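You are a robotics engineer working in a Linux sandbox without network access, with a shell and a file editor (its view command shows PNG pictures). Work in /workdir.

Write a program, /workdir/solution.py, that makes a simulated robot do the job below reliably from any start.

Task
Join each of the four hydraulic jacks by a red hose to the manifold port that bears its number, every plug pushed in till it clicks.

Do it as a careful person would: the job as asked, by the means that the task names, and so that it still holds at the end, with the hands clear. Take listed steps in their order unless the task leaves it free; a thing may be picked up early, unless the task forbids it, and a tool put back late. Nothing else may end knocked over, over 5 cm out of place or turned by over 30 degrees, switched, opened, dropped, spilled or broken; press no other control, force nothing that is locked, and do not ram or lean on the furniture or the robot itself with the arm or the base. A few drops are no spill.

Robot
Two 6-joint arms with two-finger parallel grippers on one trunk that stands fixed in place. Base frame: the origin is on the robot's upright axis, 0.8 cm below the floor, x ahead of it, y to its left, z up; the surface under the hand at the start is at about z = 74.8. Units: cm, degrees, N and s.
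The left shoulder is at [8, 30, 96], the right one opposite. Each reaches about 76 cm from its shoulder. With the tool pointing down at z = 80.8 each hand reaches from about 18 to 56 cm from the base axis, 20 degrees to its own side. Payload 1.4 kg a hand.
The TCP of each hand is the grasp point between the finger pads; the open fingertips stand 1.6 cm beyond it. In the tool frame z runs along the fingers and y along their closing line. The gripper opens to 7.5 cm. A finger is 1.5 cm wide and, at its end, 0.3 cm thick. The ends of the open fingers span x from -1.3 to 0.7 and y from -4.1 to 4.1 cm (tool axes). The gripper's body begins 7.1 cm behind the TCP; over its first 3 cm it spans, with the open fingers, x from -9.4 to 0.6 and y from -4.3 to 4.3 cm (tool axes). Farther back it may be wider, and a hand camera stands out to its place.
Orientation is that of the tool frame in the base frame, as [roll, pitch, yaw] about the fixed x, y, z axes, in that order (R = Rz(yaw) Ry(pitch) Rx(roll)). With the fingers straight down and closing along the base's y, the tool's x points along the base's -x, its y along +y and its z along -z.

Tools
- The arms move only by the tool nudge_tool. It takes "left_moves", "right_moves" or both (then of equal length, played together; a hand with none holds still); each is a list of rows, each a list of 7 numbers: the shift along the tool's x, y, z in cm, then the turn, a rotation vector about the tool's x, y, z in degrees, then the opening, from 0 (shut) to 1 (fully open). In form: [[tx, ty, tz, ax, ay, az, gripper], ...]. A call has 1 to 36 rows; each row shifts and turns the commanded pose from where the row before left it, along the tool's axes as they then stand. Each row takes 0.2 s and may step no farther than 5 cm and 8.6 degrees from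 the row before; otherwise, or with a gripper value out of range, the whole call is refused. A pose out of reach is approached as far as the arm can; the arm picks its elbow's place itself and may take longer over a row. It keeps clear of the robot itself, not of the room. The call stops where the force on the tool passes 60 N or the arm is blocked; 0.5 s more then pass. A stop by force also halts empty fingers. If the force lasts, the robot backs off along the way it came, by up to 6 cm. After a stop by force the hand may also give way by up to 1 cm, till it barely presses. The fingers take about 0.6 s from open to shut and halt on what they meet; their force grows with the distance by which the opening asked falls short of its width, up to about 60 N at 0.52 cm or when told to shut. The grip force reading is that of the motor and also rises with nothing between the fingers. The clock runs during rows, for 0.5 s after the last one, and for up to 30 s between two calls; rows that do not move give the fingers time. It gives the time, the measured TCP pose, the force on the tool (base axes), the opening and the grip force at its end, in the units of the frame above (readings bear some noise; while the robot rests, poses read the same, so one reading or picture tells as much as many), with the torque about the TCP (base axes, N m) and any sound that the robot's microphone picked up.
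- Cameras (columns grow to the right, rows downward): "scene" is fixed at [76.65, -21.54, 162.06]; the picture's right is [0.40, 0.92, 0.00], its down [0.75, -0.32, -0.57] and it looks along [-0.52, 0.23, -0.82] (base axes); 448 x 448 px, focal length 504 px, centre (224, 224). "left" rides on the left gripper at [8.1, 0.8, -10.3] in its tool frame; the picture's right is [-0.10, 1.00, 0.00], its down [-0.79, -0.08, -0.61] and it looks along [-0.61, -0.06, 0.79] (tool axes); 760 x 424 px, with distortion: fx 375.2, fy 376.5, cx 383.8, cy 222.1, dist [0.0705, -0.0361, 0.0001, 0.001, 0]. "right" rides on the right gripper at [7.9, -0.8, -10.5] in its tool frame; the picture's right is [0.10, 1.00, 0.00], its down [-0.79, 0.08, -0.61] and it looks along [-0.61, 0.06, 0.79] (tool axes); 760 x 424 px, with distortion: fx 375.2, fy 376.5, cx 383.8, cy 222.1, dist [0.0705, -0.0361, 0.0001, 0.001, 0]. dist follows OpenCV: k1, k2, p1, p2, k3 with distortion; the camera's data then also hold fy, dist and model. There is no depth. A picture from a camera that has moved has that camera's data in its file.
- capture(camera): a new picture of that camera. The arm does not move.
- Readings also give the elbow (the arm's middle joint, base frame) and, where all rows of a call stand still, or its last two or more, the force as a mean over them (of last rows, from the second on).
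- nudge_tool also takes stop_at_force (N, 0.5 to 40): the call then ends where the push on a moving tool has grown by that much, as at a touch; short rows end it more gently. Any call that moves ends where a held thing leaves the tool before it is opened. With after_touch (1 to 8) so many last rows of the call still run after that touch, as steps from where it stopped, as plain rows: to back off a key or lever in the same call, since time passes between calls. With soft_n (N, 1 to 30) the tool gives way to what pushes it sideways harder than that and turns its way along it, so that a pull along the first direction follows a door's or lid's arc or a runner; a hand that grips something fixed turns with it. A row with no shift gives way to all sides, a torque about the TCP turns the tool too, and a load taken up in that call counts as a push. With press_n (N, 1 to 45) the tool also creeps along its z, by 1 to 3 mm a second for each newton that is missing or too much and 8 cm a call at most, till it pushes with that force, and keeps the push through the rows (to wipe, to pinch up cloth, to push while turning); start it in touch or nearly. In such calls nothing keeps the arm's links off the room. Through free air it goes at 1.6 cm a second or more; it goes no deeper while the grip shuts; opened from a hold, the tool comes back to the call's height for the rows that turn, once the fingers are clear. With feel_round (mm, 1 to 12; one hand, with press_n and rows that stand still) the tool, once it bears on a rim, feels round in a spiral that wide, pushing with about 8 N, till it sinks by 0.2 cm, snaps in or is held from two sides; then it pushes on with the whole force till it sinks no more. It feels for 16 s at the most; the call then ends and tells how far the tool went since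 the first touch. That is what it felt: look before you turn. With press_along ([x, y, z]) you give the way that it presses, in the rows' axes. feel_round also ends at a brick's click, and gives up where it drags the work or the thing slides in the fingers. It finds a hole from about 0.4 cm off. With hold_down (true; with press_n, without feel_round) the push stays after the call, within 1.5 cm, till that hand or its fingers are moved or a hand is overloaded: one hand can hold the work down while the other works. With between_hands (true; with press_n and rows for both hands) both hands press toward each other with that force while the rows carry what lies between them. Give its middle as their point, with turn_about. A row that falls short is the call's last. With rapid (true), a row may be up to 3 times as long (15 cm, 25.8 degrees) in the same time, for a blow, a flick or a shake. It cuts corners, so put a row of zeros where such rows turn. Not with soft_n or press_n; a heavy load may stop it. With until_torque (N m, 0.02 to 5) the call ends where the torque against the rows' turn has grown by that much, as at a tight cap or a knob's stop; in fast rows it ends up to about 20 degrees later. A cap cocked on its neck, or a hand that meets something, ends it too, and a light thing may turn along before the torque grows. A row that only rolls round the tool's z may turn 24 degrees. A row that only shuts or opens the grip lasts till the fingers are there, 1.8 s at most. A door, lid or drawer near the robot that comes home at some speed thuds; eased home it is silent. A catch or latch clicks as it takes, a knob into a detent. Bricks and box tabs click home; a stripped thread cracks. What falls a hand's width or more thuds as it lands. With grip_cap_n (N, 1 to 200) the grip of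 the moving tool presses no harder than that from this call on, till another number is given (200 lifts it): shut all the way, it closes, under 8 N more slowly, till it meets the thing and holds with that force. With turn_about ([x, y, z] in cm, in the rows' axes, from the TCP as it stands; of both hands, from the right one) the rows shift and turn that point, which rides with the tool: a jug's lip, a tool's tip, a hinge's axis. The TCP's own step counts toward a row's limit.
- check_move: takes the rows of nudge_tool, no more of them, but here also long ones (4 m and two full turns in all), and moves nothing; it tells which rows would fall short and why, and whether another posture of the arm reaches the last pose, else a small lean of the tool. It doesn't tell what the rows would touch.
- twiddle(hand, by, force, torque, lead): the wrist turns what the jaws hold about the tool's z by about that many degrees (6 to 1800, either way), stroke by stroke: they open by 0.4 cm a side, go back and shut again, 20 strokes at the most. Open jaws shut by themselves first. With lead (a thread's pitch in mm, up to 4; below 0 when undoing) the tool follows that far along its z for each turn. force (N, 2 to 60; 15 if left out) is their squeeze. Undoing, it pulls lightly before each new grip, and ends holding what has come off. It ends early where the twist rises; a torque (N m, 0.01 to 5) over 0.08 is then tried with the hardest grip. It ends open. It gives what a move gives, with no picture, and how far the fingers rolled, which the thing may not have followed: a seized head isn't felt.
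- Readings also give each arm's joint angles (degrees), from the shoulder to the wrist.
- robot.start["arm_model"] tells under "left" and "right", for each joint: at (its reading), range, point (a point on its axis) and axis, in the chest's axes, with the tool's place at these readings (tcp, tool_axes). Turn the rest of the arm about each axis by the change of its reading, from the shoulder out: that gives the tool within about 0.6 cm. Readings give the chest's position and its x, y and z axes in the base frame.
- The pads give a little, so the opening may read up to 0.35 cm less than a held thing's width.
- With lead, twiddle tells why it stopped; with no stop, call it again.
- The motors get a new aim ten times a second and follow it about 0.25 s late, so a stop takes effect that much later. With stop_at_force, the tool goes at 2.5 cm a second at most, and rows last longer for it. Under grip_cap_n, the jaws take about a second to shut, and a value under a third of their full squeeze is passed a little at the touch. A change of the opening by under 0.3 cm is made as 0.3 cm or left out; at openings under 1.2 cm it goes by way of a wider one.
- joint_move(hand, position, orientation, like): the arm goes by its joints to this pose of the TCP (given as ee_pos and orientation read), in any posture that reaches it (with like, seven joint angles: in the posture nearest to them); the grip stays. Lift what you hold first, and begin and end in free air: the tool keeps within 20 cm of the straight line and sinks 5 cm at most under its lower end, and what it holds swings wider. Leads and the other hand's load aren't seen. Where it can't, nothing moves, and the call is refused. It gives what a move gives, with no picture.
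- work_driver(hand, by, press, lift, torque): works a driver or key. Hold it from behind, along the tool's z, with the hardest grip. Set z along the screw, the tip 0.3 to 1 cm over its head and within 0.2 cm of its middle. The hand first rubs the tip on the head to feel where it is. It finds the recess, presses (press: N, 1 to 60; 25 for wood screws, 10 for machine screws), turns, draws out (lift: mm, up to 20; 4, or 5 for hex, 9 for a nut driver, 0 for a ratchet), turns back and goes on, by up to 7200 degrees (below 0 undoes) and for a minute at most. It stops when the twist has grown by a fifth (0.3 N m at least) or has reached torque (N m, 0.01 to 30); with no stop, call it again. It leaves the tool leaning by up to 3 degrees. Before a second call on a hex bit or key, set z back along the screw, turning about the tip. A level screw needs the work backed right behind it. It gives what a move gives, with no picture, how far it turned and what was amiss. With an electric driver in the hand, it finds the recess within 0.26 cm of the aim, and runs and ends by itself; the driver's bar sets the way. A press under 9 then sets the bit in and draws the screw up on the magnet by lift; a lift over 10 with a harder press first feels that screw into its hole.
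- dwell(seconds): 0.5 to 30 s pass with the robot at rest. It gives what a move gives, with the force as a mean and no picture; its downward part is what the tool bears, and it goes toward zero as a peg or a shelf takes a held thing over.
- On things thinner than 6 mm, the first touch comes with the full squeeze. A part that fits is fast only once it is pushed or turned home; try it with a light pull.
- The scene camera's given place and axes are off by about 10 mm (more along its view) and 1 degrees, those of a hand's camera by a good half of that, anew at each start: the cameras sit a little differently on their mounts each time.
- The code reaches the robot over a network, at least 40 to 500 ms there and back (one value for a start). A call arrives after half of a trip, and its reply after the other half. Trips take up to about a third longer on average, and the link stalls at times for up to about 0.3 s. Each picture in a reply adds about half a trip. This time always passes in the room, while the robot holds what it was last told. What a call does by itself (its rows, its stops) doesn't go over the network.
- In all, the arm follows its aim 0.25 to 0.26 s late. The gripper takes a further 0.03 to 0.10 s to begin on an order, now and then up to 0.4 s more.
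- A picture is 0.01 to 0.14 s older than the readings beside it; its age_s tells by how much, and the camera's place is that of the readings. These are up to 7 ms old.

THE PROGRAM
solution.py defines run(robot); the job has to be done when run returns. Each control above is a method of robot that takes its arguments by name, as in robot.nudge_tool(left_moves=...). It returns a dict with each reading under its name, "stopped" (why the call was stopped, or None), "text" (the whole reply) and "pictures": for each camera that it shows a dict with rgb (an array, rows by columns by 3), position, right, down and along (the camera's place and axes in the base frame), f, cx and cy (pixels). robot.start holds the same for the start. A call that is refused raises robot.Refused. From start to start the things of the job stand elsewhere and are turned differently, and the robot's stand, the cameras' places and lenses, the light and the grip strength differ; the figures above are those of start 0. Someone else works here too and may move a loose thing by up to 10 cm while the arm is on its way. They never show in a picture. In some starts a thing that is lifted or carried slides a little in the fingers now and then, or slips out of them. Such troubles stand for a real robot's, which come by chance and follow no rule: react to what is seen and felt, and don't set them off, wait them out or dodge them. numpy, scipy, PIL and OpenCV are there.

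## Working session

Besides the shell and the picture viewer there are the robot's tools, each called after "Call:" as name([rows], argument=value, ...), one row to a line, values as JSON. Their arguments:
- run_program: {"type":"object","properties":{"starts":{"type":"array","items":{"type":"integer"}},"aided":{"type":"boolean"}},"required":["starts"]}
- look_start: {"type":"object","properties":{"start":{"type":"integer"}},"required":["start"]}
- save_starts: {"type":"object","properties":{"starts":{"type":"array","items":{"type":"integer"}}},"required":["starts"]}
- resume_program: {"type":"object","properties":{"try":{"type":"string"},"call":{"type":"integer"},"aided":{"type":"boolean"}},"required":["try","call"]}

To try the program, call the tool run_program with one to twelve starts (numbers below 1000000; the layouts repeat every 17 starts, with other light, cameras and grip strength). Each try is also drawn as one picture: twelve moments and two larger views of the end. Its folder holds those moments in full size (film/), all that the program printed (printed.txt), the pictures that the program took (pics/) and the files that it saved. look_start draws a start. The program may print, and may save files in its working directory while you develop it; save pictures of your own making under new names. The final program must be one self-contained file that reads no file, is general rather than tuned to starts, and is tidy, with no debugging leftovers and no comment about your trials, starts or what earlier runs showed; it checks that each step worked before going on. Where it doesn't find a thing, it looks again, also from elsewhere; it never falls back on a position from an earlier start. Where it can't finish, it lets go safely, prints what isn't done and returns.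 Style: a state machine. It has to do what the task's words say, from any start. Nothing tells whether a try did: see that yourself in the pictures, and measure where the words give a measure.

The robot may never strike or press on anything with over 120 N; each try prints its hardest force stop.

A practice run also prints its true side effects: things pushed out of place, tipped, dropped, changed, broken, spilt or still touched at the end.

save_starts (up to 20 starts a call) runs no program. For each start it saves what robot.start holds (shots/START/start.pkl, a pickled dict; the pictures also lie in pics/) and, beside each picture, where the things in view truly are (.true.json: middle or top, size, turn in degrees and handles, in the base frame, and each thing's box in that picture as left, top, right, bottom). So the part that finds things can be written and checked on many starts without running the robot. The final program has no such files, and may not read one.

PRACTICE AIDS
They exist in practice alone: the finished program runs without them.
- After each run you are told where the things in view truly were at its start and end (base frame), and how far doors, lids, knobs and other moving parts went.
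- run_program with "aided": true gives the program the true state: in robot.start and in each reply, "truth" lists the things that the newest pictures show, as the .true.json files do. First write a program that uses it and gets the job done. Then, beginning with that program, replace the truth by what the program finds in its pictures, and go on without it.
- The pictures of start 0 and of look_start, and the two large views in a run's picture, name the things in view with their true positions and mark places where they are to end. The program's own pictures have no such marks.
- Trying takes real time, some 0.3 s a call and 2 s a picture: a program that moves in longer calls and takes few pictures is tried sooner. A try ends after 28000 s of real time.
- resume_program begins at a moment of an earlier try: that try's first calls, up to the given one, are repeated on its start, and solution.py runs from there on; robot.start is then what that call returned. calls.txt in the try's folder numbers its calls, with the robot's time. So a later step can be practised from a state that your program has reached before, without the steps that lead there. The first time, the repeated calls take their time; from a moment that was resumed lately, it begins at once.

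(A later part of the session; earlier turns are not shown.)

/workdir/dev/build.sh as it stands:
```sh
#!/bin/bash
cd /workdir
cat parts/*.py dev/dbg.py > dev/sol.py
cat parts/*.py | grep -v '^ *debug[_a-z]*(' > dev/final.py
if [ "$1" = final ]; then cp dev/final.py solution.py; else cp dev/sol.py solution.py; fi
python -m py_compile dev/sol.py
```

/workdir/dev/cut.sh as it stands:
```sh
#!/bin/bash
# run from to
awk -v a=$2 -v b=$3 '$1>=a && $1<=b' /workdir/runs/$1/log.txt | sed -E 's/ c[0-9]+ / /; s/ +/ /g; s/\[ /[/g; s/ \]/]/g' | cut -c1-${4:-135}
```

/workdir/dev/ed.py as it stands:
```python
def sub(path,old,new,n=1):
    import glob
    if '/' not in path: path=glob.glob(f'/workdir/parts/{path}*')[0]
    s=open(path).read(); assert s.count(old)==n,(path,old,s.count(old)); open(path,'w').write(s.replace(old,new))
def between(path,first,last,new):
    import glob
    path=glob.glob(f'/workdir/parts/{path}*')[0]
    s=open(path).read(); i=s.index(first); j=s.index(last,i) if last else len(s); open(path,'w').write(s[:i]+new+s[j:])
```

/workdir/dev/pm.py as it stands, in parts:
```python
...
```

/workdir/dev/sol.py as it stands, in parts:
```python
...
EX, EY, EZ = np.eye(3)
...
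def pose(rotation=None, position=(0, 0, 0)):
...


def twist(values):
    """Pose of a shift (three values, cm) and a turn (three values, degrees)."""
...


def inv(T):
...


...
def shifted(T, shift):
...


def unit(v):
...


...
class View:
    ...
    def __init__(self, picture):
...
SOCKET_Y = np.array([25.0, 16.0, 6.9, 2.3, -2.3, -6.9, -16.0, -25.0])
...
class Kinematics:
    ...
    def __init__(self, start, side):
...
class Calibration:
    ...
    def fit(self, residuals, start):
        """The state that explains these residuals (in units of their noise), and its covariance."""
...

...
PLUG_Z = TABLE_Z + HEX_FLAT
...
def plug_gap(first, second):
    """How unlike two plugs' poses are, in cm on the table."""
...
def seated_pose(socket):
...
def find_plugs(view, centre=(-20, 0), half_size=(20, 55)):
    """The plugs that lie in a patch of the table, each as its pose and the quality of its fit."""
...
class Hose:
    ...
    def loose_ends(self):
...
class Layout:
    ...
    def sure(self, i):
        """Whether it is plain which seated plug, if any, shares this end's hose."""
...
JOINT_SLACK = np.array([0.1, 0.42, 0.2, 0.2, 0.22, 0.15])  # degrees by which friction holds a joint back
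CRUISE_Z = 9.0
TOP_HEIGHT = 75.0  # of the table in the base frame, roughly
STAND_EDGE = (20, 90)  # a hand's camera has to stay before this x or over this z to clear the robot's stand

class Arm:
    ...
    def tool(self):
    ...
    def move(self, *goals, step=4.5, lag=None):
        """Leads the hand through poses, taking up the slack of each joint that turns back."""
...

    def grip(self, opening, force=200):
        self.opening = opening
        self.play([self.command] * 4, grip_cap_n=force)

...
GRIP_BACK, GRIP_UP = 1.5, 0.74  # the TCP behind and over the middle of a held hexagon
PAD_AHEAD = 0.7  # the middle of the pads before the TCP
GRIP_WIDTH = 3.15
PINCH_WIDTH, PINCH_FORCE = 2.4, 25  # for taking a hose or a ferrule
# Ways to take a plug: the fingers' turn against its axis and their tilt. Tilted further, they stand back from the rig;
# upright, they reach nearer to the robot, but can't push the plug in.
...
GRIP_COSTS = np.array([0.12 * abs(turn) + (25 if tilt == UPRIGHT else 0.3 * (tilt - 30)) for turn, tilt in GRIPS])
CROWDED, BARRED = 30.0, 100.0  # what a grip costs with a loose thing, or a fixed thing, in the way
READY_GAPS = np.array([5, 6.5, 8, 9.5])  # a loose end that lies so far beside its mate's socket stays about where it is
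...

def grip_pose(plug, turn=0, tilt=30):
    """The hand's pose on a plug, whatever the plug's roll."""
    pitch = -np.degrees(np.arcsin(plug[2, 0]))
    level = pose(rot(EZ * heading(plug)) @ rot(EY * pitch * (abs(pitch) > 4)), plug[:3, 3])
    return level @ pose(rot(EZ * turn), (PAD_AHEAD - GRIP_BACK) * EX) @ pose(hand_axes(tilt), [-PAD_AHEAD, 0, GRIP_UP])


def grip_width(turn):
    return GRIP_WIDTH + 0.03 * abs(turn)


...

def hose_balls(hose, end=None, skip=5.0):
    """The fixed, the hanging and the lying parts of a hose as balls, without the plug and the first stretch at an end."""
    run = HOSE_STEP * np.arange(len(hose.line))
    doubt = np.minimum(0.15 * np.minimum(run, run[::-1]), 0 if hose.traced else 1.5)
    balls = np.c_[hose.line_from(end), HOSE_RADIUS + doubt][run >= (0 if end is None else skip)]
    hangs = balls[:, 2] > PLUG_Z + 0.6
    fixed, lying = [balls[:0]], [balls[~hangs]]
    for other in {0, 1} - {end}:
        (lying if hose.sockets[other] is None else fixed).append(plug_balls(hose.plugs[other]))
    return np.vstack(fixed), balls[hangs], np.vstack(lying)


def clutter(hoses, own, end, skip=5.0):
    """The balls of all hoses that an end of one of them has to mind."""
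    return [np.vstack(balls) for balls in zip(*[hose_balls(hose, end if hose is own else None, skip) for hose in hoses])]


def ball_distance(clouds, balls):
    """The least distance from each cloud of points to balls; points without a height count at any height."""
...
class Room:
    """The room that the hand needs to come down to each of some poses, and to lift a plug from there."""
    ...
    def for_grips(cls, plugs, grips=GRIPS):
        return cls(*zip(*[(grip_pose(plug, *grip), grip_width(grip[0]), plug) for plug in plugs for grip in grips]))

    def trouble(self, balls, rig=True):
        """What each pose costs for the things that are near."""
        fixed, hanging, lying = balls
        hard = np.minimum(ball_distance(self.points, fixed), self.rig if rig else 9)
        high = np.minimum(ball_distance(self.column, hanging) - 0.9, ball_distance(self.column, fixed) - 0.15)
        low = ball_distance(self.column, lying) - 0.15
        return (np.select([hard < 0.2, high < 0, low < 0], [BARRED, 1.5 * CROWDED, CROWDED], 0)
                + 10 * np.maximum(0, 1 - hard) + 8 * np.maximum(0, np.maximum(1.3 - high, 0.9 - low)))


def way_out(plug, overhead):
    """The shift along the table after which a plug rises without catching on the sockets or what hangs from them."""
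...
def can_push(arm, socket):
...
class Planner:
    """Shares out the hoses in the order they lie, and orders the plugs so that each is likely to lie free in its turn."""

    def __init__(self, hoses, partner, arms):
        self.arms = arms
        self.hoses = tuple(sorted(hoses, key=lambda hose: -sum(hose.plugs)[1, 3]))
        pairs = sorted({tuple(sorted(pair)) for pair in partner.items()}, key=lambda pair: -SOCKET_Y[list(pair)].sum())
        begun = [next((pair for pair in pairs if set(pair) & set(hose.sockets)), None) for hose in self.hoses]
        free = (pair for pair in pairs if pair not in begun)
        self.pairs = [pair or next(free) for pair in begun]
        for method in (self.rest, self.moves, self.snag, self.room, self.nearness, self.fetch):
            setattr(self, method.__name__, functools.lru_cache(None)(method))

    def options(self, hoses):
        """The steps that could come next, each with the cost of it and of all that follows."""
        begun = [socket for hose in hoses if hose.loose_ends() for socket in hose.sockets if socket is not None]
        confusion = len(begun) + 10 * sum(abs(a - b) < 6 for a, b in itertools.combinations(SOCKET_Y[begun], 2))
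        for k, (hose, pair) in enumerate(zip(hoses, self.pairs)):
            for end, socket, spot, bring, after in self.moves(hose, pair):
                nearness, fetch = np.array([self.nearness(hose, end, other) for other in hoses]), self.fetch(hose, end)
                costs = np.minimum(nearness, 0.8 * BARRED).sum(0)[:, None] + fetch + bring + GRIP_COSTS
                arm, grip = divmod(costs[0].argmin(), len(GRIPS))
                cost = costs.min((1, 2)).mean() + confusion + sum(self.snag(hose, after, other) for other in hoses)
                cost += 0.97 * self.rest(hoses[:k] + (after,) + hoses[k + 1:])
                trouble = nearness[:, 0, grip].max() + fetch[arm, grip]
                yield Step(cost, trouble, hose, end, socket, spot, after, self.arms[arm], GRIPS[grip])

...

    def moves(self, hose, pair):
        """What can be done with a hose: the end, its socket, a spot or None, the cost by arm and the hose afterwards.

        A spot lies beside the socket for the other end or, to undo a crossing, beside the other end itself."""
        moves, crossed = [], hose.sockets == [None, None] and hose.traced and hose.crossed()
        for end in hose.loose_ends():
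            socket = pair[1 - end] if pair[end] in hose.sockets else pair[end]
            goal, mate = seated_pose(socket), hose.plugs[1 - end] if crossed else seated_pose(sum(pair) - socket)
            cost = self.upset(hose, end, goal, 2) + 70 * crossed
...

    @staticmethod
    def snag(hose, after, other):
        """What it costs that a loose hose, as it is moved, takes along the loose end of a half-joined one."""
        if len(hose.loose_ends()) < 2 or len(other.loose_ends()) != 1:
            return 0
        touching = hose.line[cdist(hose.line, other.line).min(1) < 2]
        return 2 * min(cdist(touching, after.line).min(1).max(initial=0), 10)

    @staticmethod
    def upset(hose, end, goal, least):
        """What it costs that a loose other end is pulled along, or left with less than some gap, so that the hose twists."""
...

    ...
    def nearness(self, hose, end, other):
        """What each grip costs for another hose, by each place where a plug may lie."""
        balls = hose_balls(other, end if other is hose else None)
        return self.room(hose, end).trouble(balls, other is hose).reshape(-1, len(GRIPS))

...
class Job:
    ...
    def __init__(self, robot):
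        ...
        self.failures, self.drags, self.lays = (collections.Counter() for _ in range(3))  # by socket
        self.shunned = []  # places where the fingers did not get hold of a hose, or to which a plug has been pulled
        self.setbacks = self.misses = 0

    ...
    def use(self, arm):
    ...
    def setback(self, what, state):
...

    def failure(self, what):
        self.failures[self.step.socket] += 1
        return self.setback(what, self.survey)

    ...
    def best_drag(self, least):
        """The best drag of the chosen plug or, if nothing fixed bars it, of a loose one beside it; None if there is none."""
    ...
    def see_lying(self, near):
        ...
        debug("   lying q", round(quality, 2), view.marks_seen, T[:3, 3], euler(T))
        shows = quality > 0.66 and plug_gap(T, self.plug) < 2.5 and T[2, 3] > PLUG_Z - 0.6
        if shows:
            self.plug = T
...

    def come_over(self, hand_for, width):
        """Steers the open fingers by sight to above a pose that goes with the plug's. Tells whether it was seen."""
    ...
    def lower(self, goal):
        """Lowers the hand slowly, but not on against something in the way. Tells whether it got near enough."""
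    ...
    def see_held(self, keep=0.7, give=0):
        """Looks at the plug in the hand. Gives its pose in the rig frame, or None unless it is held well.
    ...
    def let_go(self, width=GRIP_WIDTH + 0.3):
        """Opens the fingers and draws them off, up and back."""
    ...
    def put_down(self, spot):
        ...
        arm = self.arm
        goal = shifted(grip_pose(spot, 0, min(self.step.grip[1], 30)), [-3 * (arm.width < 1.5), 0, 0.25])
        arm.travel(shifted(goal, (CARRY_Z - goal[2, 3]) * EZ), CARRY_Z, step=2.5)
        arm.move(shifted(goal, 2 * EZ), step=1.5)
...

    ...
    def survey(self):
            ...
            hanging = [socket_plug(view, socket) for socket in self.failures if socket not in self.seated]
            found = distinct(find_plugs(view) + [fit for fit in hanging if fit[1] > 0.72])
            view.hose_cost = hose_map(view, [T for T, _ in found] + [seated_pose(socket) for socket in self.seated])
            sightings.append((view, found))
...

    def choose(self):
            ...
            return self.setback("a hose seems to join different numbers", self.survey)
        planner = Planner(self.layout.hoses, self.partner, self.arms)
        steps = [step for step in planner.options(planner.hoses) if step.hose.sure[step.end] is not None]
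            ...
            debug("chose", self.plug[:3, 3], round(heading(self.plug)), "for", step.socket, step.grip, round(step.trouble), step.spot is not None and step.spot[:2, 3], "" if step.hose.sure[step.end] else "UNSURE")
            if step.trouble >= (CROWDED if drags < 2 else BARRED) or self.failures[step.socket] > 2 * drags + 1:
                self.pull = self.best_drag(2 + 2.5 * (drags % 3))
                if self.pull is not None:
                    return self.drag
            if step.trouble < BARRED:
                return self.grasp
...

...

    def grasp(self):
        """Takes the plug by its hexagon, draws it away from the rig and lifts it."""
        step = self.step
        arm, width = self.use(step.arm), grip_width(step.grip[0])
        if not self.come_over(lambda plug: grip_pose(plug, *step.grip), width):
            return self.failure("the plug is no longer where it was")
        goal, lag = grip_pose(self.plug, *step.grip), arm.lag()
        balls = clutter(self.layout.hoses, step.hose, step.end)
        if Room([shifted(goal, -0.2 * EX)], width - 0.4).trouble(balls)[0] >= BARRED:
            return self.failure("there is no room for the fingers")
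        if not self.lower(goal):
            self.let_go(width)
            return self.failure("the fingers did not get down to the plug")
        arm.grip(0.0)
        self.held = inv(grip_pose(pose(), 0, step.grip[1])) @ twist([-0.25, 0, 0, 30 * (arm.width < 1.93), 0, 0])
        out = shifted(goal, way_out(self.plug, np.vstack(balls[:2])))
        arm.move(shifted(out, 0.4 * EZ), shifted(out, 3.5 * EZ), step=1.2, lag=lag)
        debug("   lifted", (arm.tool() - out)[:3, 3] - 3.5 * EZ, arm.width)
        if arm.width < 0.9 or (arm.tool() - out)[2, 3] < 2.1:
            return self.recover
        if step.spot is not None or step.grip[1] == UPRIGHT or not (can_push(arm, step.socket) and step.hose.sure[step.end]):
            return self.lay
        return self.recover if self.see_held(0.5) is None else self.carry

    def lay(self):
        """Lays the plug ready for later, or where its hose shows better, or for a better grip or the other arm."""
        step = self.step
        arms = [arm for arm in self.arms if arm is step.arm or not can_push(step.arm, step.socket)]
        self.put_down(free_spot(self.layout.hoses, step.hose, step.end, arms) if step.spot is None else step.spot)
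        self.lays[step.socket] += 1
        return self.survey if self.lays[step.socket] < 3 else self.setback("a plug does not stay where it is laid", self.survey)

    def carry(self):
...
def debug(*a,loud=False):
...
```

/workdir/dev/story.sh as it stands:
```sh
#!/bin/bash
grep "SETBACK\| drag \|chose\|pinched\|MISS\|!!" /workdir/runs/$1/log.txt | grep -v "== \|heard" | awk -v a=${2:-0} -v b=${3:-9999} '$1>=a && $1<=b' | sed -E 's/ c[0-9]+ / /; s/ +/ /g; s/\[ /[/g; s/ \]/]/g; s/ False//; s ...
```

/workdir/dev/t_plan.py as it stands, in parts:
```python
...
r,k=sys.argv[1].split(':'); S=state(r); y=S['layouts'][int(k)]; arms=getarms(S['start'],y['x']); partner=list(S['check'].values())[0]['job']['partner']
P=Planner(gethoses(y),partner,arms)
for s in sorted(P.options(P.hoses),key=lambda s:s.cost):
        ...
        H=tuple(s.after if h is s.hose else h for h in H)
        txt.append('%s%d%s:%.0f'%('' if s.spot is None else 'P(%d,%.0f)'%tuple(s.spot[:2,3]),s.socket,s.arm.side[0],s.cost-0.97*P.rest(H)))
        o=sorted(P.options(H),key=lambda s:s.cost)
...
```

```bash
cd /workdir && cp -r parts old/parts_025 && python dev/lay.py 025_start34:5,6,7,8,9,10,11,12,13,14,15,16,18,19,20,21,22,23,24,25 && bash dev/story.sh 025_start34 250 | cut -c1-100
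```

```text
 274 v79 chose [-6.66 -18.42 -3.83] -46 for 5 (0, 30) 1 [-11. -4.66] 
 306 v82 chose [-10.84 -4.58 -3.8] 2 for 5 (0, 30) 0 
 356 v100 chose [-12.49 -24.19 -3.87] -31 for 4 (0, 30) 0 
 374 v103 !! right ['stopped in row 7 (right hand): the held thing left the tool; the commanded pose
 378 v103 SB the plug slipped out of the fingers
 382 v104 chose [-10.6 -17.64 -3.76] -35 for 7 (0, 30) 42 
 382 v104 drag right [-15.54 -14.82] 164 plug [-10.6 -17.64] to [-12.3 -19.98] -9 4
 407 v109 chose [-2.32 21.69 -3.65] 8 for 3 (0, 30) 119 
 415 v109 drag left [-7.34 21.05] -173 plug [-2.32 21.69] to [-6.15 10.64] -39 24
 427 v111 pinched 0.62
 438 v112 chose [-10.9 -17.56 -3.75] -35 for 7 (0, 30) 42 
 447 v112 drag right [-18.88 -13.64] 162 plug [-10.9 -17.56] to [-13.65 -21.4] -15 8
 460 v114 pinched 0.62
 469 v115 chose [-2.96 -15.29 -3.81] -19 for 6 (0, 30) 0 
 514 v131 chose [-13.4 -21.45 -3.83] -49 for 7 (0, 30) 7 
 560 v147 chose [-2.49 18.04 -3.7] -12 for 3 (0, 30) 128 
 566 v147 drag left [-9.3 19.56] 167 plug [-2.49 18.04] to [-7.31 10.23] -30 30
 578 v149 pinched 0.62
 589 v150 chose [-5.98 12.32 -3.83] -37 for 3 (0, 36) 8 
 610 v153 SB the fingers did not get down to the plug
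 624 v155 chose [-5.94 12.36 -3.85] -38 for 3 (0, 36) 8 
 647 v158 SB the fingers did not get down to the plug
 652 v159 chose [-6.59 -18.08 -3.94] 44 for 4 (0, 30) 61 
 658 v159 drag right [-8.95 -20.35] -136 plug [-6.59 -18.08] to [-3.54 -30.] -42 30
 672 v161 pinched 1.17
 684 v162 chose [-5.88 12.53 -3.88] -36 for 3 (0, 30) 12 
 743 v182 chose [-3.31 -22.38 -3.92] 30 for 4 (0, 30) 132 
 749 v182 drag right [-8.59 -25.34] -152 plug [-3.31 -22.38] to [-2.77 -32.93] -36 53
 768 v188 chose [-2.92 -19.39 -3.94] 20 for 4 (0, 36) 114 
 768 v188 drag right [-6. -20.54] -160 plug [-2.92 -19.39] to [-8.1 -10.33] 36 17
 782 v190 pinched 1.17
 793 v191 chose [-2.42 -19.09 -3.96] 21 for 4 (0, 36) 117 
 793 v191 drag right [-6.81 -20.77] -158 plug [-2.42 -19.09] to [-7.58 -9.91] 36 28
 809 v193 pinched 0.58
 820 v194 chose [-2.01 -18.04 -3.89] 20 for 4 (0, 30) 130 
 820 v194 drag right [-7.37 -20.05] -160 plug [-2.01 -18.04] to [-5.44 -10.81] 27 26
 837 v196 pinched 0.56
 847 v197 chose [-2.57 -17.65 -3.82] 29 for 4 (-12, 30) 132 
 847 v197 drag right [-7.73 -20.12] -161 plug [-2.57 -17.65] to [-7. -9.94] 30 48
 865 v201 pinched 0.58
 884 v203 chose [-3.52 -16.64 -3.79] 37 for 4 (-24, 36) 68 
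 919 v206 SB the plug was not held well
 923 v207 chose [-8.67 -11.7 -3.91] 56 for 4 (0, 30) 56 
```

View /workdir/v/show.png

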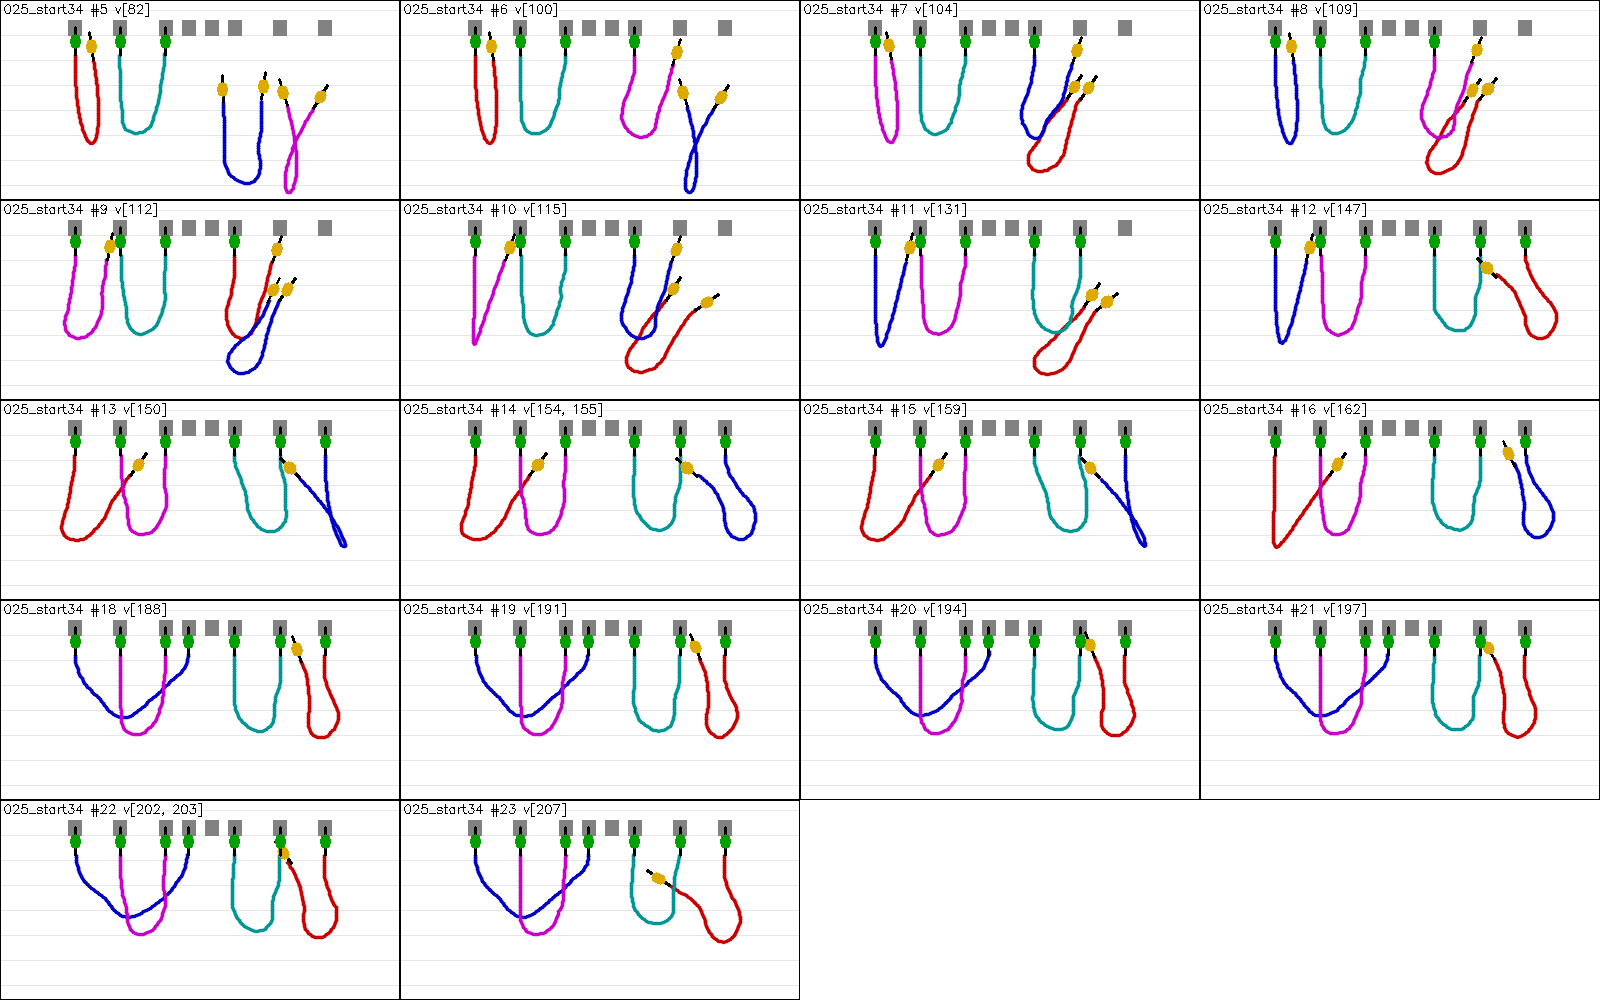

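```bash
cd /workdir && for s in "65 400" "50 560" "40 500"; do set -- $s; echo "-- $1"; bash dev/story.sh 025_start$1 $2 | cut -c1-100; done; grep -n "survey" runs/025_start65/log.txt | grep -c "==" ; python dev/lay.py 025_start65:6,7,8,9,13,14,17,18 025_start50:9,10,11,12,13,14,15,16,17,18,19,20 025_start40:5,6,7,8
```

```text
-- 65
 436 v107 chose [-1.71 21.88 -3.88] 36 for 3 (0, 30) 117 
 444 v107 drag left [-4.38 19.95] -144 plug [-1.71 21.88] to [-2.02 18.59] -12 1
 457 v109 pinched 1.14
 467 v110 chose [-1.89 19.18 -3.84] 33 for 3 (-24, 36) 5 
 480 v113 SB there is no room for the fingers
 485 v114 chose [-1.81 19.09 -3.89] 32 for 3 (-24, 36) 5 
 498 v117 SB there is no room for the fingers
 504 v118 chose [-2.02 19.11 -3.86] 33 for 3 (-24, 36) 3 
 514 v120 SB there is no room for the fingers
 520 v121 chose [-1.85 19.16 -3.89] 32 for 3 (-24, 36) 5 
 530 v123 SB there is no room for the fingers
 536 v124 chose [-2.15 8.07 -3.82] -27 for 1 (0, 36) 0 [-5. 11.9] 
 578 v128 chose [-2.74 14.65 -3.9] -20 for 3 (0, 36) 3 
 587 v128 drag left [-7.7 13.27] 149 plug [-4.87 11.58] to [-9.45 10.87] -3 2
 602 v131 pinched 1.14
 612 v132 chose [-4.57 14.66 -3.89] -25 for 3 (0, 30) 0 
 672 v154 chose [-19.03 3.91 -3.87] -72 for 2 (0, 30) 0 
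 745 v176 chose [-2.07 8.44 -3.92] -19 for 1 (0, 30) 133 
 745 v176 drag left [-6.95 10.38] 140 plug [-2.07 8.44] to [-2.53 13.55] 18 8
 773 v181 pinched 0.65
 783 v182 chose [-2.29 12.28 -3.84] -6 for 1 (12, 30) 0 
-- 50
 589 v108 chose [-7.69 -2.62 -3.85] 43 for 5 (0, 30) 65 
 595 v108 drag right [-17.72 -11.26] -155 plug [-7.69 -2.62] to [-4.79 -8.22] -21 14
 633 v114 chose [-7.4 -2.45 -3.91] 42 for 5 (0, 30) 64 
 633 v114 drag right [-9.84 -4.67] -138 plug [-7.4 -2.45] to [-4.63 -8.82] -24 47
 669 v119 pinched 1.16
 681 v120 chose [-7.9 12.15 -3.89] -1 for 1 (0, 30) 0 
 740 v135 chose [-4.38 4.86 -3.87] -26 for 2 (0, 36) 60 
 740 v135 drag left [-7.34 6.32] 154 plug [-4.38 4.86] to [-3.67 8.2] 12 30
 765 v139 pinched 1.14
 776 v140 chose [-2.82 7.48 -3.87] -15 for 2 (0, 30) 0 
 840 v158 chose [1.82 -18.94 -3.2] 7 for 5 (-12, 30) 134 
 845 v158 drag right [-6.23 -19.83] -175 plug [1.82 -18.94] to [-2.5 -30.78] -42 82
 875 v162 pinched 0.0
 885 v163 chose [-5.36 -3.99 -3.9] 30 for 5 (0, 30) 63 
 923 v167 SB the plug was not held well
 955 v173 chose [1.97 -18.85 -3.2] 7 for 5 (0, 30) 135 
 955 v173 drag right [-9.02 -19.88] -177 plug [1.97 -18.85] to [-2.24 -20.66] -6 27
 990 v177 pinched 0.0
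 999 v178 chose [-2.47 -6.86 -3.84] 14 for 5 (0, 36) 8 
 1057 v191 !! right ["right hand out of reach, approached as far as the arm can: row 1 (row 1: the a
-- 40
 514 v166 chose [-3.15 -15.2 -3.88] -18 for 6 (0, 30) 0 
 559 v183 chose [-2.34 -21.7 -3.81] -10 for 4 (0, 30) 118 
 559 v183 drag right [-7.06 -20.97] 171 plug [-2.34 -21.7] to [-6.45 -10.18] 42 19
 573 v185 pinched 0.64
 584 v186 chose [-2.17 -18.39 -3.82] 7 for 4 (0, 30) 132 
 584 v186 drag right [-11.18 -19.23] -174 plug [-2.17 -18.39] to [-6.15 -10.14] 30 31
 600 v189 pinched 0.66
 610 v190 chose [-5.61 -11.64 -3.92] 38 for 4 (0, 30) 4 
 634 v196 SB the fingers did not get down to the plug
 638 v197 chose [-5.6 -11.62 -3.84] 39 for 4 (0, 30) 2 
 670 v202 SB the plug was not held well
 674 v203 chose [-10.23 -10.73 -3.86] 53 for 4 (0, 30) 3 
 711 v219 MISS 4
 734 v234 MISS 4
19
```

View /workdir/v/show.png

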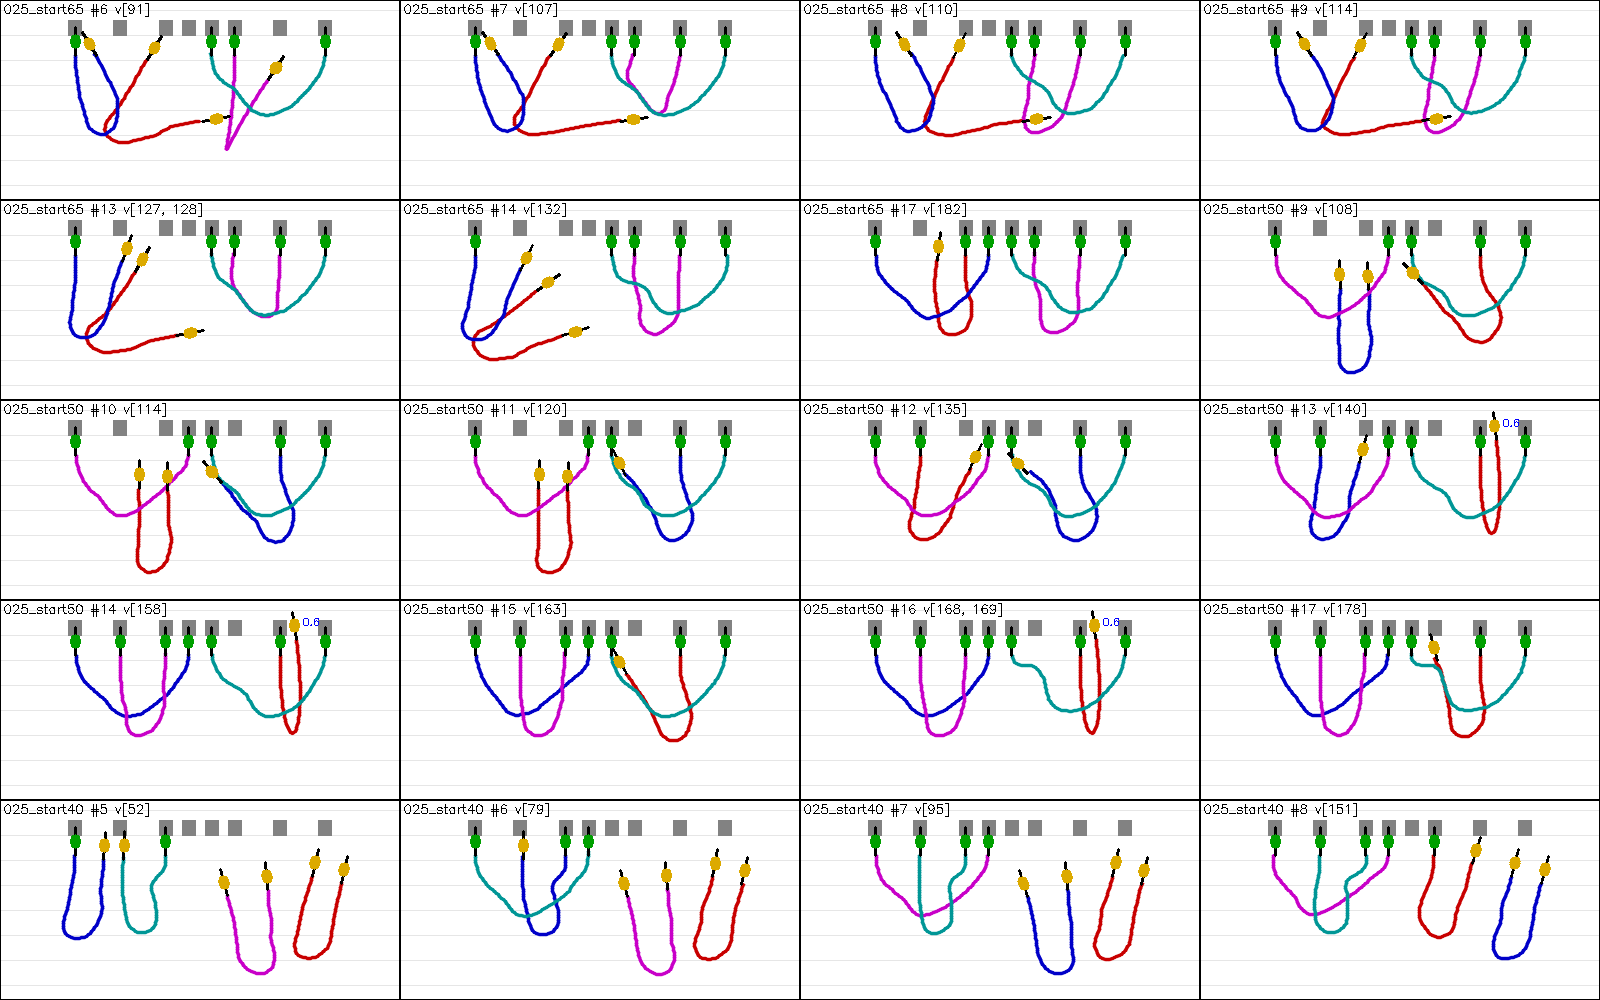

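```bash
cd /workdir && cat parts/e_survey.py; grep "survey" runs/025_start50/log.txt | grep -v == | tail -9 | cut -c1-100; python dev/pm.py 025_start50:158 025_start50:169 025_start34:152 025_start40:195; bash dev/cut.sh 025_start34 595 610;  bash dev/cut.sh 025_start40 620 670
```

```text
# ---------------------------------------------------------------- loose plugs on the table

PLUG_Z = TABLE_Z + HEX_FLAT
SEATED_DEPTH = 1.46
LYING_SPREAD = [0.5, 0.5, 0.2, 10, 5, 7]


def heading(T):
    return np.degrees(np.arctan2(T[1, 0], T[0, 0]))


def tip_of(plug):
    return apply(plug, NIPPLE_END * EX)


def apart(first, second):
    """The distance along the table between two poses."""
    return np.linalg.norm((first - second)[:2, 3])


def plug_gap(first, second):
    """How unlike two plugs' poses are, in cm on the table."""
    return np.hypot(apart(first, second), wrap(heading(first) - heading(second)) / 15)


def seated_pose(socket):
    return pose(None, MOUTHS[socket] + (SEATED_DEPTH - NIPPLE_END) * EX)


def plug_candidates(view, centre, half_size):
    """Level poses in a patch of the table where brass, steel and red follow each other as on a plug, best first."""
    scale = 4
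    xs, ys = (np.arange(c - h, c + h, 1 / scale) for c, h in zip(centre, half_size))
    grid = np.stack(np.meshgrid(xs, ys, [PLUG_Z + 0.5], indexing="ij"), -1)[:, :, 0]
    pixels = view.project(grid)
    tone = sample(view.tone, pixels)
    seen = cv2.erode(view.sees(pixels, 1).astype(np.uint8), np.ones((5, 5)))
    offsets = (np.indices((33, 33)).transpose(1, 2, 0) - 16) / scale
    headings, scores = np.arange(0, 360, 10), []
    for angle in headings:
        along, across = np.moveaxis(offsets @ rot(EZ * angle)[:2, :2], -1, 0)
        hose, ferrule, hexagon = (np.exp(-((along - x) / length) ** 4 - (across / width) ** 4) for x, length, width
                                  in ((-3.35, 0.45, 0.25), (-1.95, 0.5, 0.4), (0, 0.9, 0.6)))
        red = cv2.filter2D(tone[..., 1], -1, hose / hose.sum() - ferrule / ferrule.sum()) / 0.8
        brass = cv2.filter2D(tone[..., 2], -1, hexagon / hexagon.sum() - ferrule / ferrule.sum()) / 0.45
        scores.append(np.minimum(red, brass) + 0.2 * (red + brass))
    scores = np.array(scores) * seen
    score, angle = scores.max(0), headings[scores.argmax(0)]
    peaks = np.argwhere((score == ndimage.maximum_filter(score, 7)) & (score > 0.75))
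    return [pose(rot(EZ * angle[i, j]), [xs[i], ys[j], PLUG_Z]) for i, j in sorted(peaks, key=lambda p: -score[tuple(p)])]


def find_plugs(view, centre=(-20, 0), half_size=(20, 55)):
    """The plugs that lie in a patch of the table, each as its pose and the quality of its fit."""
    found = []
    for guess in plug_candidates(view, centre, half_size)[:20]:
        T, quality = fit_plug(view, guess, LYING_SPREAD)
        if quality > 0.62 and T[2, 3] < PLUG_Z + 2:
            found.append((T, quality))
    return distinct(found)


def distinct(found):
    """Of plugs found at the same place, the best."""
    kept = []
    for T, quality in sorted(found, key=lambda plug: -plug[1]):
        if all(np.linalg.norm((T - other)[:3, 3]) > 1.5 for other, _ in kept):
            kept.append((T, quality))
    return kept


def socket_plug(view, socket):
    """The pose of the plug in a socket, and the quality of its fit."""
    return max((fit_plug(view, seated_pose(socket) @ twist([-0.2, 0, 0, roll, 0, 0]), [0.5, 0.1, 0.15, 12, 5, 3])
                for roll in (0, 30)), key=lambda fit: fit[1])


def bore_shows(view, socket):
    grey = cv2.GaussianBlur(view.rgb.astype(np.float32).mean(2), (0, 0), 0.6)
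    return match_patch(view, grey, MOUTHS[socket], [mouth_template(14)], 0.3, 14)[1].max() > 0.8
  633 c377 v114 survey right 10 missing 0 surplus -1 sure [1, 1, 1, 1] [82, 91]
  681 c403 v120 survey right 10 missing 0 surplus -1 sure [1, 1, 1, 1] [81, 89]
  740 c443 v135 survey left 10 missing 0 surplus -1 sure [1, 1, 1, 1] [63, 113]
  776 c464 v140 survey left 8 missing 0 surplus -1 sure [1, 1, 1, 1] [52, 89]
  840 c509 v158 survey left 7 missing 0 surplus 0 sure [1, 1] []
  885 c531 v163 survey right 7 missing 0 surplus 0 sure [1, 1] []
  929 c556 v168 survey right 9 missing 1 surplus -1 sure [1] []
  938 c561 v169 survey left 7 missing 0 surplus 1 sure [1, 1] []
  999 c593 v178 survey right 7 missing 0 surplus -1 sure [1, 1] []
 597 v151 lying q 0.32 2 [-5.92 12.29 -3.83] [-0.67 -0.66 -35.14]
 601 v152 lying q 0.96 3 [-5.96 12.3 -3.92] [-0.13 -0.79 -35.21]
 604 v153 lying q 0.08 4 [-5.93 12.29 -3.87] [-0.14 -2.55 -35.15]
 604 v153 miss [-0.05 0.18]
 607 v153 down [0.43 -0.37 1.01]
 610 v153 SETBACK the fingers did not get down to the plug
 610 v153 == survey left 3
 620 v192 lying q 0.91 1 [-5.67 -11.67 -3.72] [-2.93 -2.1 37.34]
 624 v193 lying q 0.67 1 [-5.96 -11.91 -3.69] [-2.4 -10.23 35.61]
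 624 v193 miss [-0.55 -0.32]
 625 v194 lying q 0.81 4 [-5.59 -11.53 -3.77] [-5.19 -1. 37.18]
 625 v194 miss [-0.03 0.28]
 627 v195 lying q 0.71 1 [-7.32 -12.9 -3.88] [-1.82 -1.13 36.33]
 627 v195 miss [-1.14 -1.12]
 628 v196 lying q 0.73 2 [-7.26 -12.86 -3.75] [-1.05 1.67 36.1]
 628 v196 miss [-0.8 -0.44]
 630 v196 down [0.81 0.59 1.08]
 634 v196 SETBACK the fingers did not get down to the plug
 634 v196 == survey right 4
 638 v197 survey right 5 missing 0 surplus 0 sure [1, 1] []
 638 v197 == choose right 4
 638 v197 options [(4, 'r', 4, 2, (0, 30)), (4, 'rP', 22, 2, (0, 30))]
 638 v197 chose [-5.6 -11.62 -3.84] 39 for 4 (0, 30) 2 False 
 638 v197 == grasp right 4
 644 v198 lying q 0.87 3 [-5.24 -11.33 -4.05] [-1.8 0.38 36.72]
 646 v199 lying q 0.64 1 [-4.29 -10.5 -3.94] [-28.2 7.73 127.87]
 646 v199 miss [-0.06 -0.12]
 648 v199 down [0.09 0.13 0.52]
 649 v199 down [0.3 0.52 0.34]
 650 v199 down [0.31 0.43 0.31]
 651 v199 down [0.3 0.42 0.31]
 655 v199 lifted [-0.05 -0.26 -0.3] 2.05
 655 v200 held q 0.89 n 2 tip [-4.22 -8.14 -1.21] ang [-6.41 2.1 36.4] H [0.85 0.06 -0.93] tilt 31.2 w 2.05
 655 v200 == carry right 4
 657 v200 carried [-0.06 -0.47 -0.11]
 657 v201 held q 0.87 n 4 tip [-2.68 -0.54 2.52] ang [-9.98 -0.9 0.64] H [0.59 0.03 -0.84] tilt 30.6 w 2.05
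 657 v201 == align right 4
 659 v202 held q 0.91 n 4 tip [-2.19 0.13 0.13] ang [-9.03 -0.63 0.53] H [0.35 0.02 -0.74] tilt 29.8 w 2.05
 659 v202 == recover right 4
 665 v202 down [-0. -0.12 -0.05]
 666 v202 down [0.08 0.18 0.06]
 670 v202 SETBACK the plug was not held well
 670 v202 == survey right 4
```

View /workdir/v/show.png

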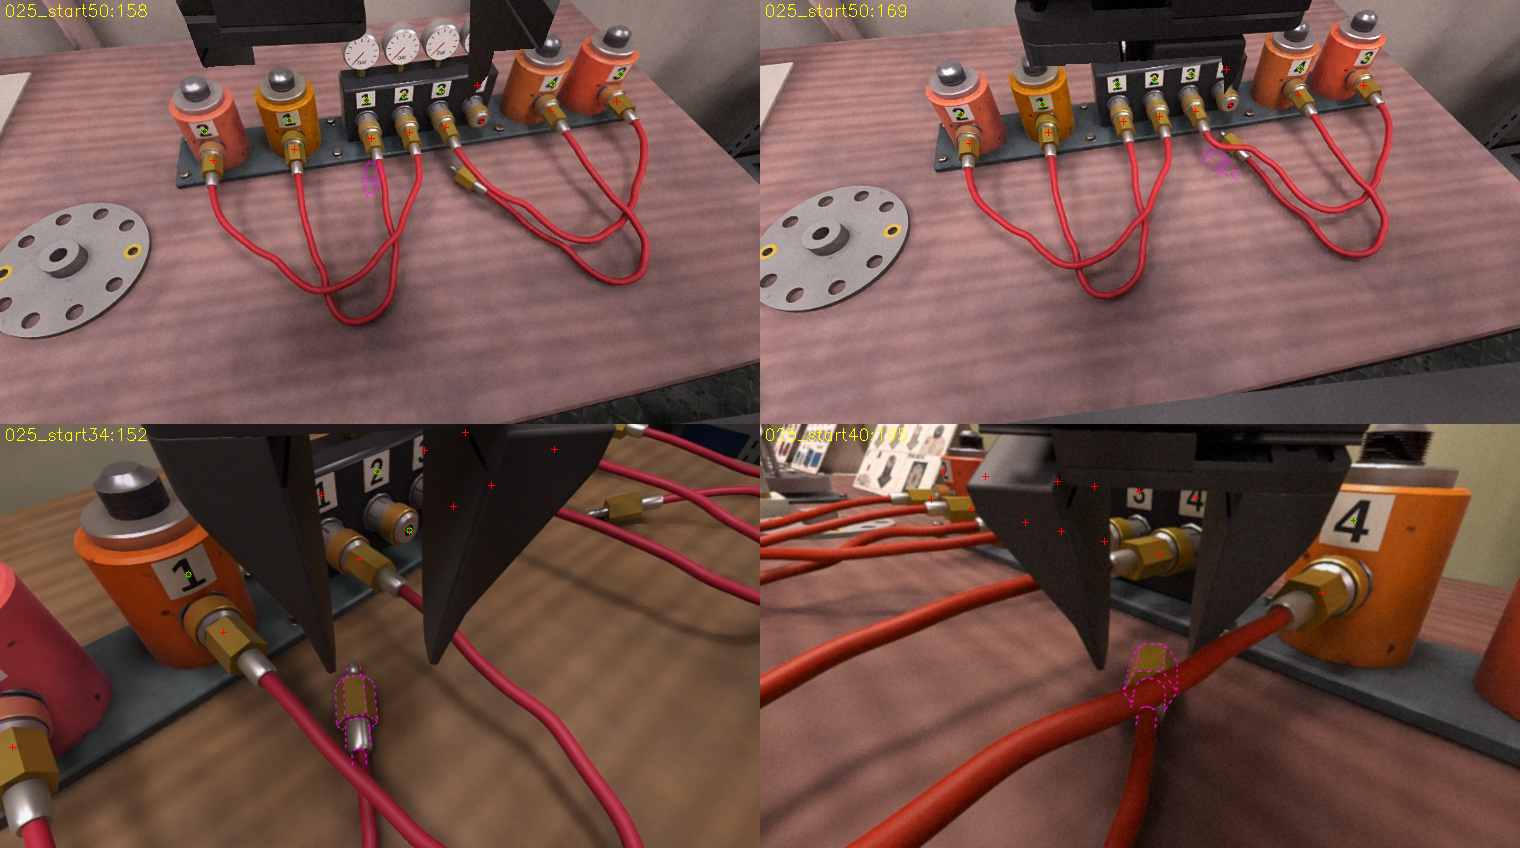

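```bash
cd /workdir/dev && cat > /tmp/e5.py <<'EOF'
from ed import *
between('g_space','# Ways to take a plug:','CROWDED, BARRED =','''# A way to take a plug: the fingers' turn against its axis, their tilt and their distance behind the hexagon.
# Tilted further, they stand back from the rig; upright, they reach nearer to the robot.
Grip = collections.namedtuple("Grip", "turn tilt back")
PUSHING_GRIPS = [Grip(turn, tilt, 0) for tilt in (30, 36) for turn in (0, -12, 12, -24, 24)]
UPRIGHT = 8
GRIPS = PUSHING_GRIPS + [Grip(turn, tilt, back) for tilt, back in ((UPRIGHT, 0), (30, 1.8), (30, 3.8)) for turn in (0, -18, 18)]
LAYING_ONLY = np.array([grip not in PUSHING_GRIPS for grip in GRIPS])
GRIP_COSTS = 25 * LAYING_ONLY + [0.12 * abs(turn) + 0.3 * max(0, tilt - 30) + 4 * back for turn, tilt, back in GRIPS]
''')
sub('g_space','def grip_pose(plug, turn=0, tilt=30):','def grip_pose(plug, turn=0, tilt=30, back=0):')
sub('g_space','(PAD_AHEAD - GRIP_BACK) * EX)','(PAD_AHEAD - GRIP_BACK - back) * EX)')
sub('g_space','''def grip_width(turn):
    return GRIP_WIDTH + 0.03 * abs(turn)''','''def grip_width(grip):
    return PINCH_WIDTH if grip.back else GRIP_WIDTH + 0.03 * abs(grip.turn)''')
sub('g_space','grip_width(grip[0]), plug)','grip_width(grip), plug)')
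sub('g_space','''        high = np.minimum(ball_distance(self.column, hanging) - 0.9, ball_distance(self.column, fixed) - 0.15)
''','''        high = np.min([ball_distance(self.column, hanging) - 0.9, ball_distance(self.column, fixed) - 0.15,
                       2 * ball_distance(self.points, hanging) + 0.5], 0)
''')
sub('g_space','''    def __init__(self, hoses, partner, arms):
        self.arms = arms
''','''    def __init__(self, hoses, partner, arms, grip_costs):
        self.arms, self.grip_costs = arms, grip_costs
''')
sub('g_space','+ fetch + bring + GRIP_COSTS','+ fetch + bring + self.grip_costs[socket]')
between('g_space','''        begun = [socket for hose in hoses if hose.loose_ends()''','''        for k, (hose, pair) in enumerate''','''        risk = self.risk(hoses)
''')
sub('g_space','.mean() + confusion +','.mean() + risk +')
sub('g_space','''    def moves(self, hose, pair):''','''    @staticmethod
    def risk(hoses):
        """What half-joined hoses cost: they may be mixed up, and a loose end may be hemmed in between seated plugs."""
        seated = SOCKET_Y[[socket for hose in hoses for socket in hose.sockets if socket is not None]]
        begun = [(SOCKET_Y[hose.sockets[1 - end]], 1 - 2 * end)
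                 for hose in hoses for end in hose.loose_ends() if hose.sockets[1 - end] is not None]
        return (sum(1 + 15 * (abs(side * (seated - y) - 5) < 4.5).any() for y, side in begun)
                + 10 * sum(abs(a - b) < 6 for (a, _), (b, _) in itertools.combinations(begun, 2)))

    def moves(self, hose, pair):''')
sub('g_space','''        balls = hose_balls(other, end if other is hose else None)
''','''        balls = hose_balls(other, end if other is hose else None)
''')
sub('g_space','def hose_balls(hose, end=None, skip=5.0):','def hose_balls(hose, end=None, skip=7.0):')
sub('g_space','def clutter(hoses, own, end, skip=5.0):','def clutter(hoses, own, end, skip=7.0):')

sub('h_job','''        self.shunned = []  #''','''        self.grip_costs = np.tile(GRIP_COSTS, (8, 1))  # by socket; they rise for grips that led nowhere
        self.shunned = []  #''')
sub('h_job','''    def failure(self, what):
        self.failures[self.step.socket] += 1
        return self.setback(what, self.survey)''','''    def failure(self, what, state=None):
        self.failures[self.step.socket] += 1
        self.grip_costs[self.step.socket, GRIPS.index(self.step.grip)] += 1
        return self.setback(what, state or self.survey)''')
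sub('h_job','Planner(self.layout.hoses, self.partner, self.arms)','Planner(self.layout.hoses, self.partner, self.arms, self.grip_costs)')
sub('h_job','''            if step.trouble >= (CROWDED if drags < 2 else BARRED) or self.failures[step.socket] > 2 * drags + 1:
                self.pull = self.best_drag(2 + 2.5 * (drags % 3))
                if self.pull is not None:
                    return self.drag
''','''            needed = step.trouble >= BARRED or self.failures[step.socket] > 2 * drags + (step.trouble < CROWDED)
            if needed or (step.trouble >= CROWDED and drags < 2):
                self.pull = self.best_drag(2 + 2.5 * (drags % 3))
                if self.pull is not None and (needed or self.pull.cost < CROWDED / 2):
                    return self.drag
''')
sub('h_job','''        shows = quality > 0.66 and plug_gap(T, self.plug) < 2.5 and T[2, 3] > PLUG_Z - 0.6
''','''        leeway = 1.0 if near and quality < 0.8 else 2.5
        shows = quality > 0.66 and plug_gap(T, self.plug) < leeway and T[2, 3] > PLUG_Z - 0.6
''')
sub('h_job','''        goal = shifted(grip_pose(spot, 0, min(self.step.grip[1], 30)), [-3 * (arm.width < 1.5), 0, 0.25])
''','''        _, tilt, back = self.step.grip
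        goal = shifted(grip_pose(spot, 0, min(tilt, 30), back or 3 * (arm.width < 1.5)), 0.25 * EZ)
''')
between('h_job','''    def grasp(self):''','''    def lay(self):''','''    def grasp(self):
        """Takes the plug, by its hexagon where there is room, draws it away from the rig and lifts it."""
        step, grip = self.step, self.step.grip
        arm, width = self.use(step.arm), grip_width(grip)
        if not self.come_over(lambda plug: grip_pose(plug, *grip), width):
            return self.failure("the plug is no longer where it was")
        goal, lag = shifted(grip_pose(self.plug, *grip), -0.05 * grip.back * EZ), arm.lag()
        balls = clutter(self.layout.hoses, step.hose, step.end)
        if Room([shifted(goal, -0.2 * EX)], width - 0.4).trouble(balls)[0] >= BARRED:
            step.hose.plugs[step.end] = self.plug
            return self.failure("there is no room for the fingers", self.choose)
        if not self.lower(goal):
            self.let_go(width)
            self.grip_costs[step.socket, GRIPS.index(grip)] += 10
            return self.failure("the fingers did not get down to the plug")
        arm.grip(0.0, PINCH_FORCE if grip.back else FULL_FORCE)
        self.held = inv(grip_pose(pose(), 0, grip.tilt, grip.back)) @ twist([-0.25, 0, 0, 30 * (arm.width < 1.93), 0, 0])
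        out = shifted(goal, way_out(self.plug, np.vstack(balls[:2])))
        arm.move(shifted(out, 0.4 * EZ), shifted(out, 3.5 * EZ), step=1.2, lag=lag)
        debug("   lifted", (arm.tool() - out)[:3, 3] - 3.5 * EZ, arm.width)
        if arm.width < (0.25 if grip.back else 0.9) or (arm.tool() - out)[2, 3] < 2.1:
            return self.recover
        if step.spot is None and grip in PUSHING_GRIPS and can_push(arm, step.socket) and step.hose.sure[step.end]:
            return self.recover if self.see_held(0.5) is None else self.carry
        return self.lay

''')
sub('h_job','''        self.lays[step.socket] += 1
''','''        self.lays[step.socket] += 1
        self.grip_costs[step.socket] += 15 * LAYING_ONLY * (step.grip not in PUSHING_GRIPS)
''')
sub('g_arm','def grip(self, opening, force=200):','def grip(self, opening, force=FULL_FORCE):')
sub('g_arm','CRUISE_Z = 9.0\n','CRUISE_Z = 9.0\nFULL_FORCE = 200  # a grip without a cap\n')
sub('h_job','''            found = distinct(find_plugs(view) + [fit for fit in hanging if fit[1] > 0.72])
''','''            lying = [fit for fit in find_plugs(view) if not behind_socket(view, fit[0], self.seated)]
            found = distinct(lying + [fit for fit in hanging if fit[1] > 0.72])
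''')
sub('e_survey','''def distinct(found):''','''def behind_socket(view, plug, sockets):
    """Whether the plug in one of some sockets is in line with what seems a plug on the table."""
    sight = unit((plug - view.T)[:3, 3])
    return any(np.linalg.norm(np.cross(sight, (seated_pose(socket) - view.T)[:3, 3])) < 0.8 for socket in sockets)


def distinct(found):''')
for f in ('t_seq','t_plan'): sub(f'/workdir/dev/{f}.py','partner,arms)','partner,arms,np.tile(GRIP_COSTS,(8,1)))')
EOF
PYTHONPATH=/workdir/dev python /tmp/e5.py; cd ..; bash dev/build.sh
sed -i "s/txt.append('%s%d%s:%.0f'%(/txt.append(('F' if s.grip.back else 'U' if s.grip.tilt<10 else '')+'%s%d%s:%.0f'%(/" dev/t_seq.py dev/t_plan.py
python dev/t_seq.py 025_start34:{2,3,5,12,13,18,19,20,21} 025_start40:{8,9,10,11} 025_start50:{3,6,7,9} 025_start65:7
```

```text
start34:2 5s  96 F3l:41 1l:11 P(-5,-13)6r:7 5r:0 7r:19 F4r:24 6r:1
start34:3 4s 114 F3l:55 P(-5,-13)6r:7 P(-11,-10)4r:8 7r:1 5r:2 4r:48 6r:1
start34:5 3s  89 F3l:55 7r:13 5r:1 F4r:21 6r:1
tart34:12 1s 154 F3l:78 4r:78
tart34:13 1s  68 3l:27 F4r:42
tart34:18 0s  49 F4r:49
tart34:19 0s  52 F4r:52
tart34:20 0s  62 F4r:62
tart34:21 0s  63 F4r:63
start40:8 1s  11 7r:2 4r:8 6r:1
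start40:9 0s  41 F4r:40 6r:1
tart40:10 0s  54 F4r:54
tart40:11 0s  64 F4r:64
start50:3 5s  63 P(-8,12)1l:8 2l:0 0l:2 3l:22 1l:2 P(-8,-13)6r:13 5r:23 6r:1
start50:6 2s  85 P(-8,12)1l:10 2l:2 3l:14 1l:3 5r:65
start50:7 2s  99 2l:2 F3l:35 1l:3 5r:66
start50:9 1s  94 1l:2 2l:31 5r:66
start65:7 2s  46 F3l:33 P(-8,12)1l:12 2l:0 1l:1
```

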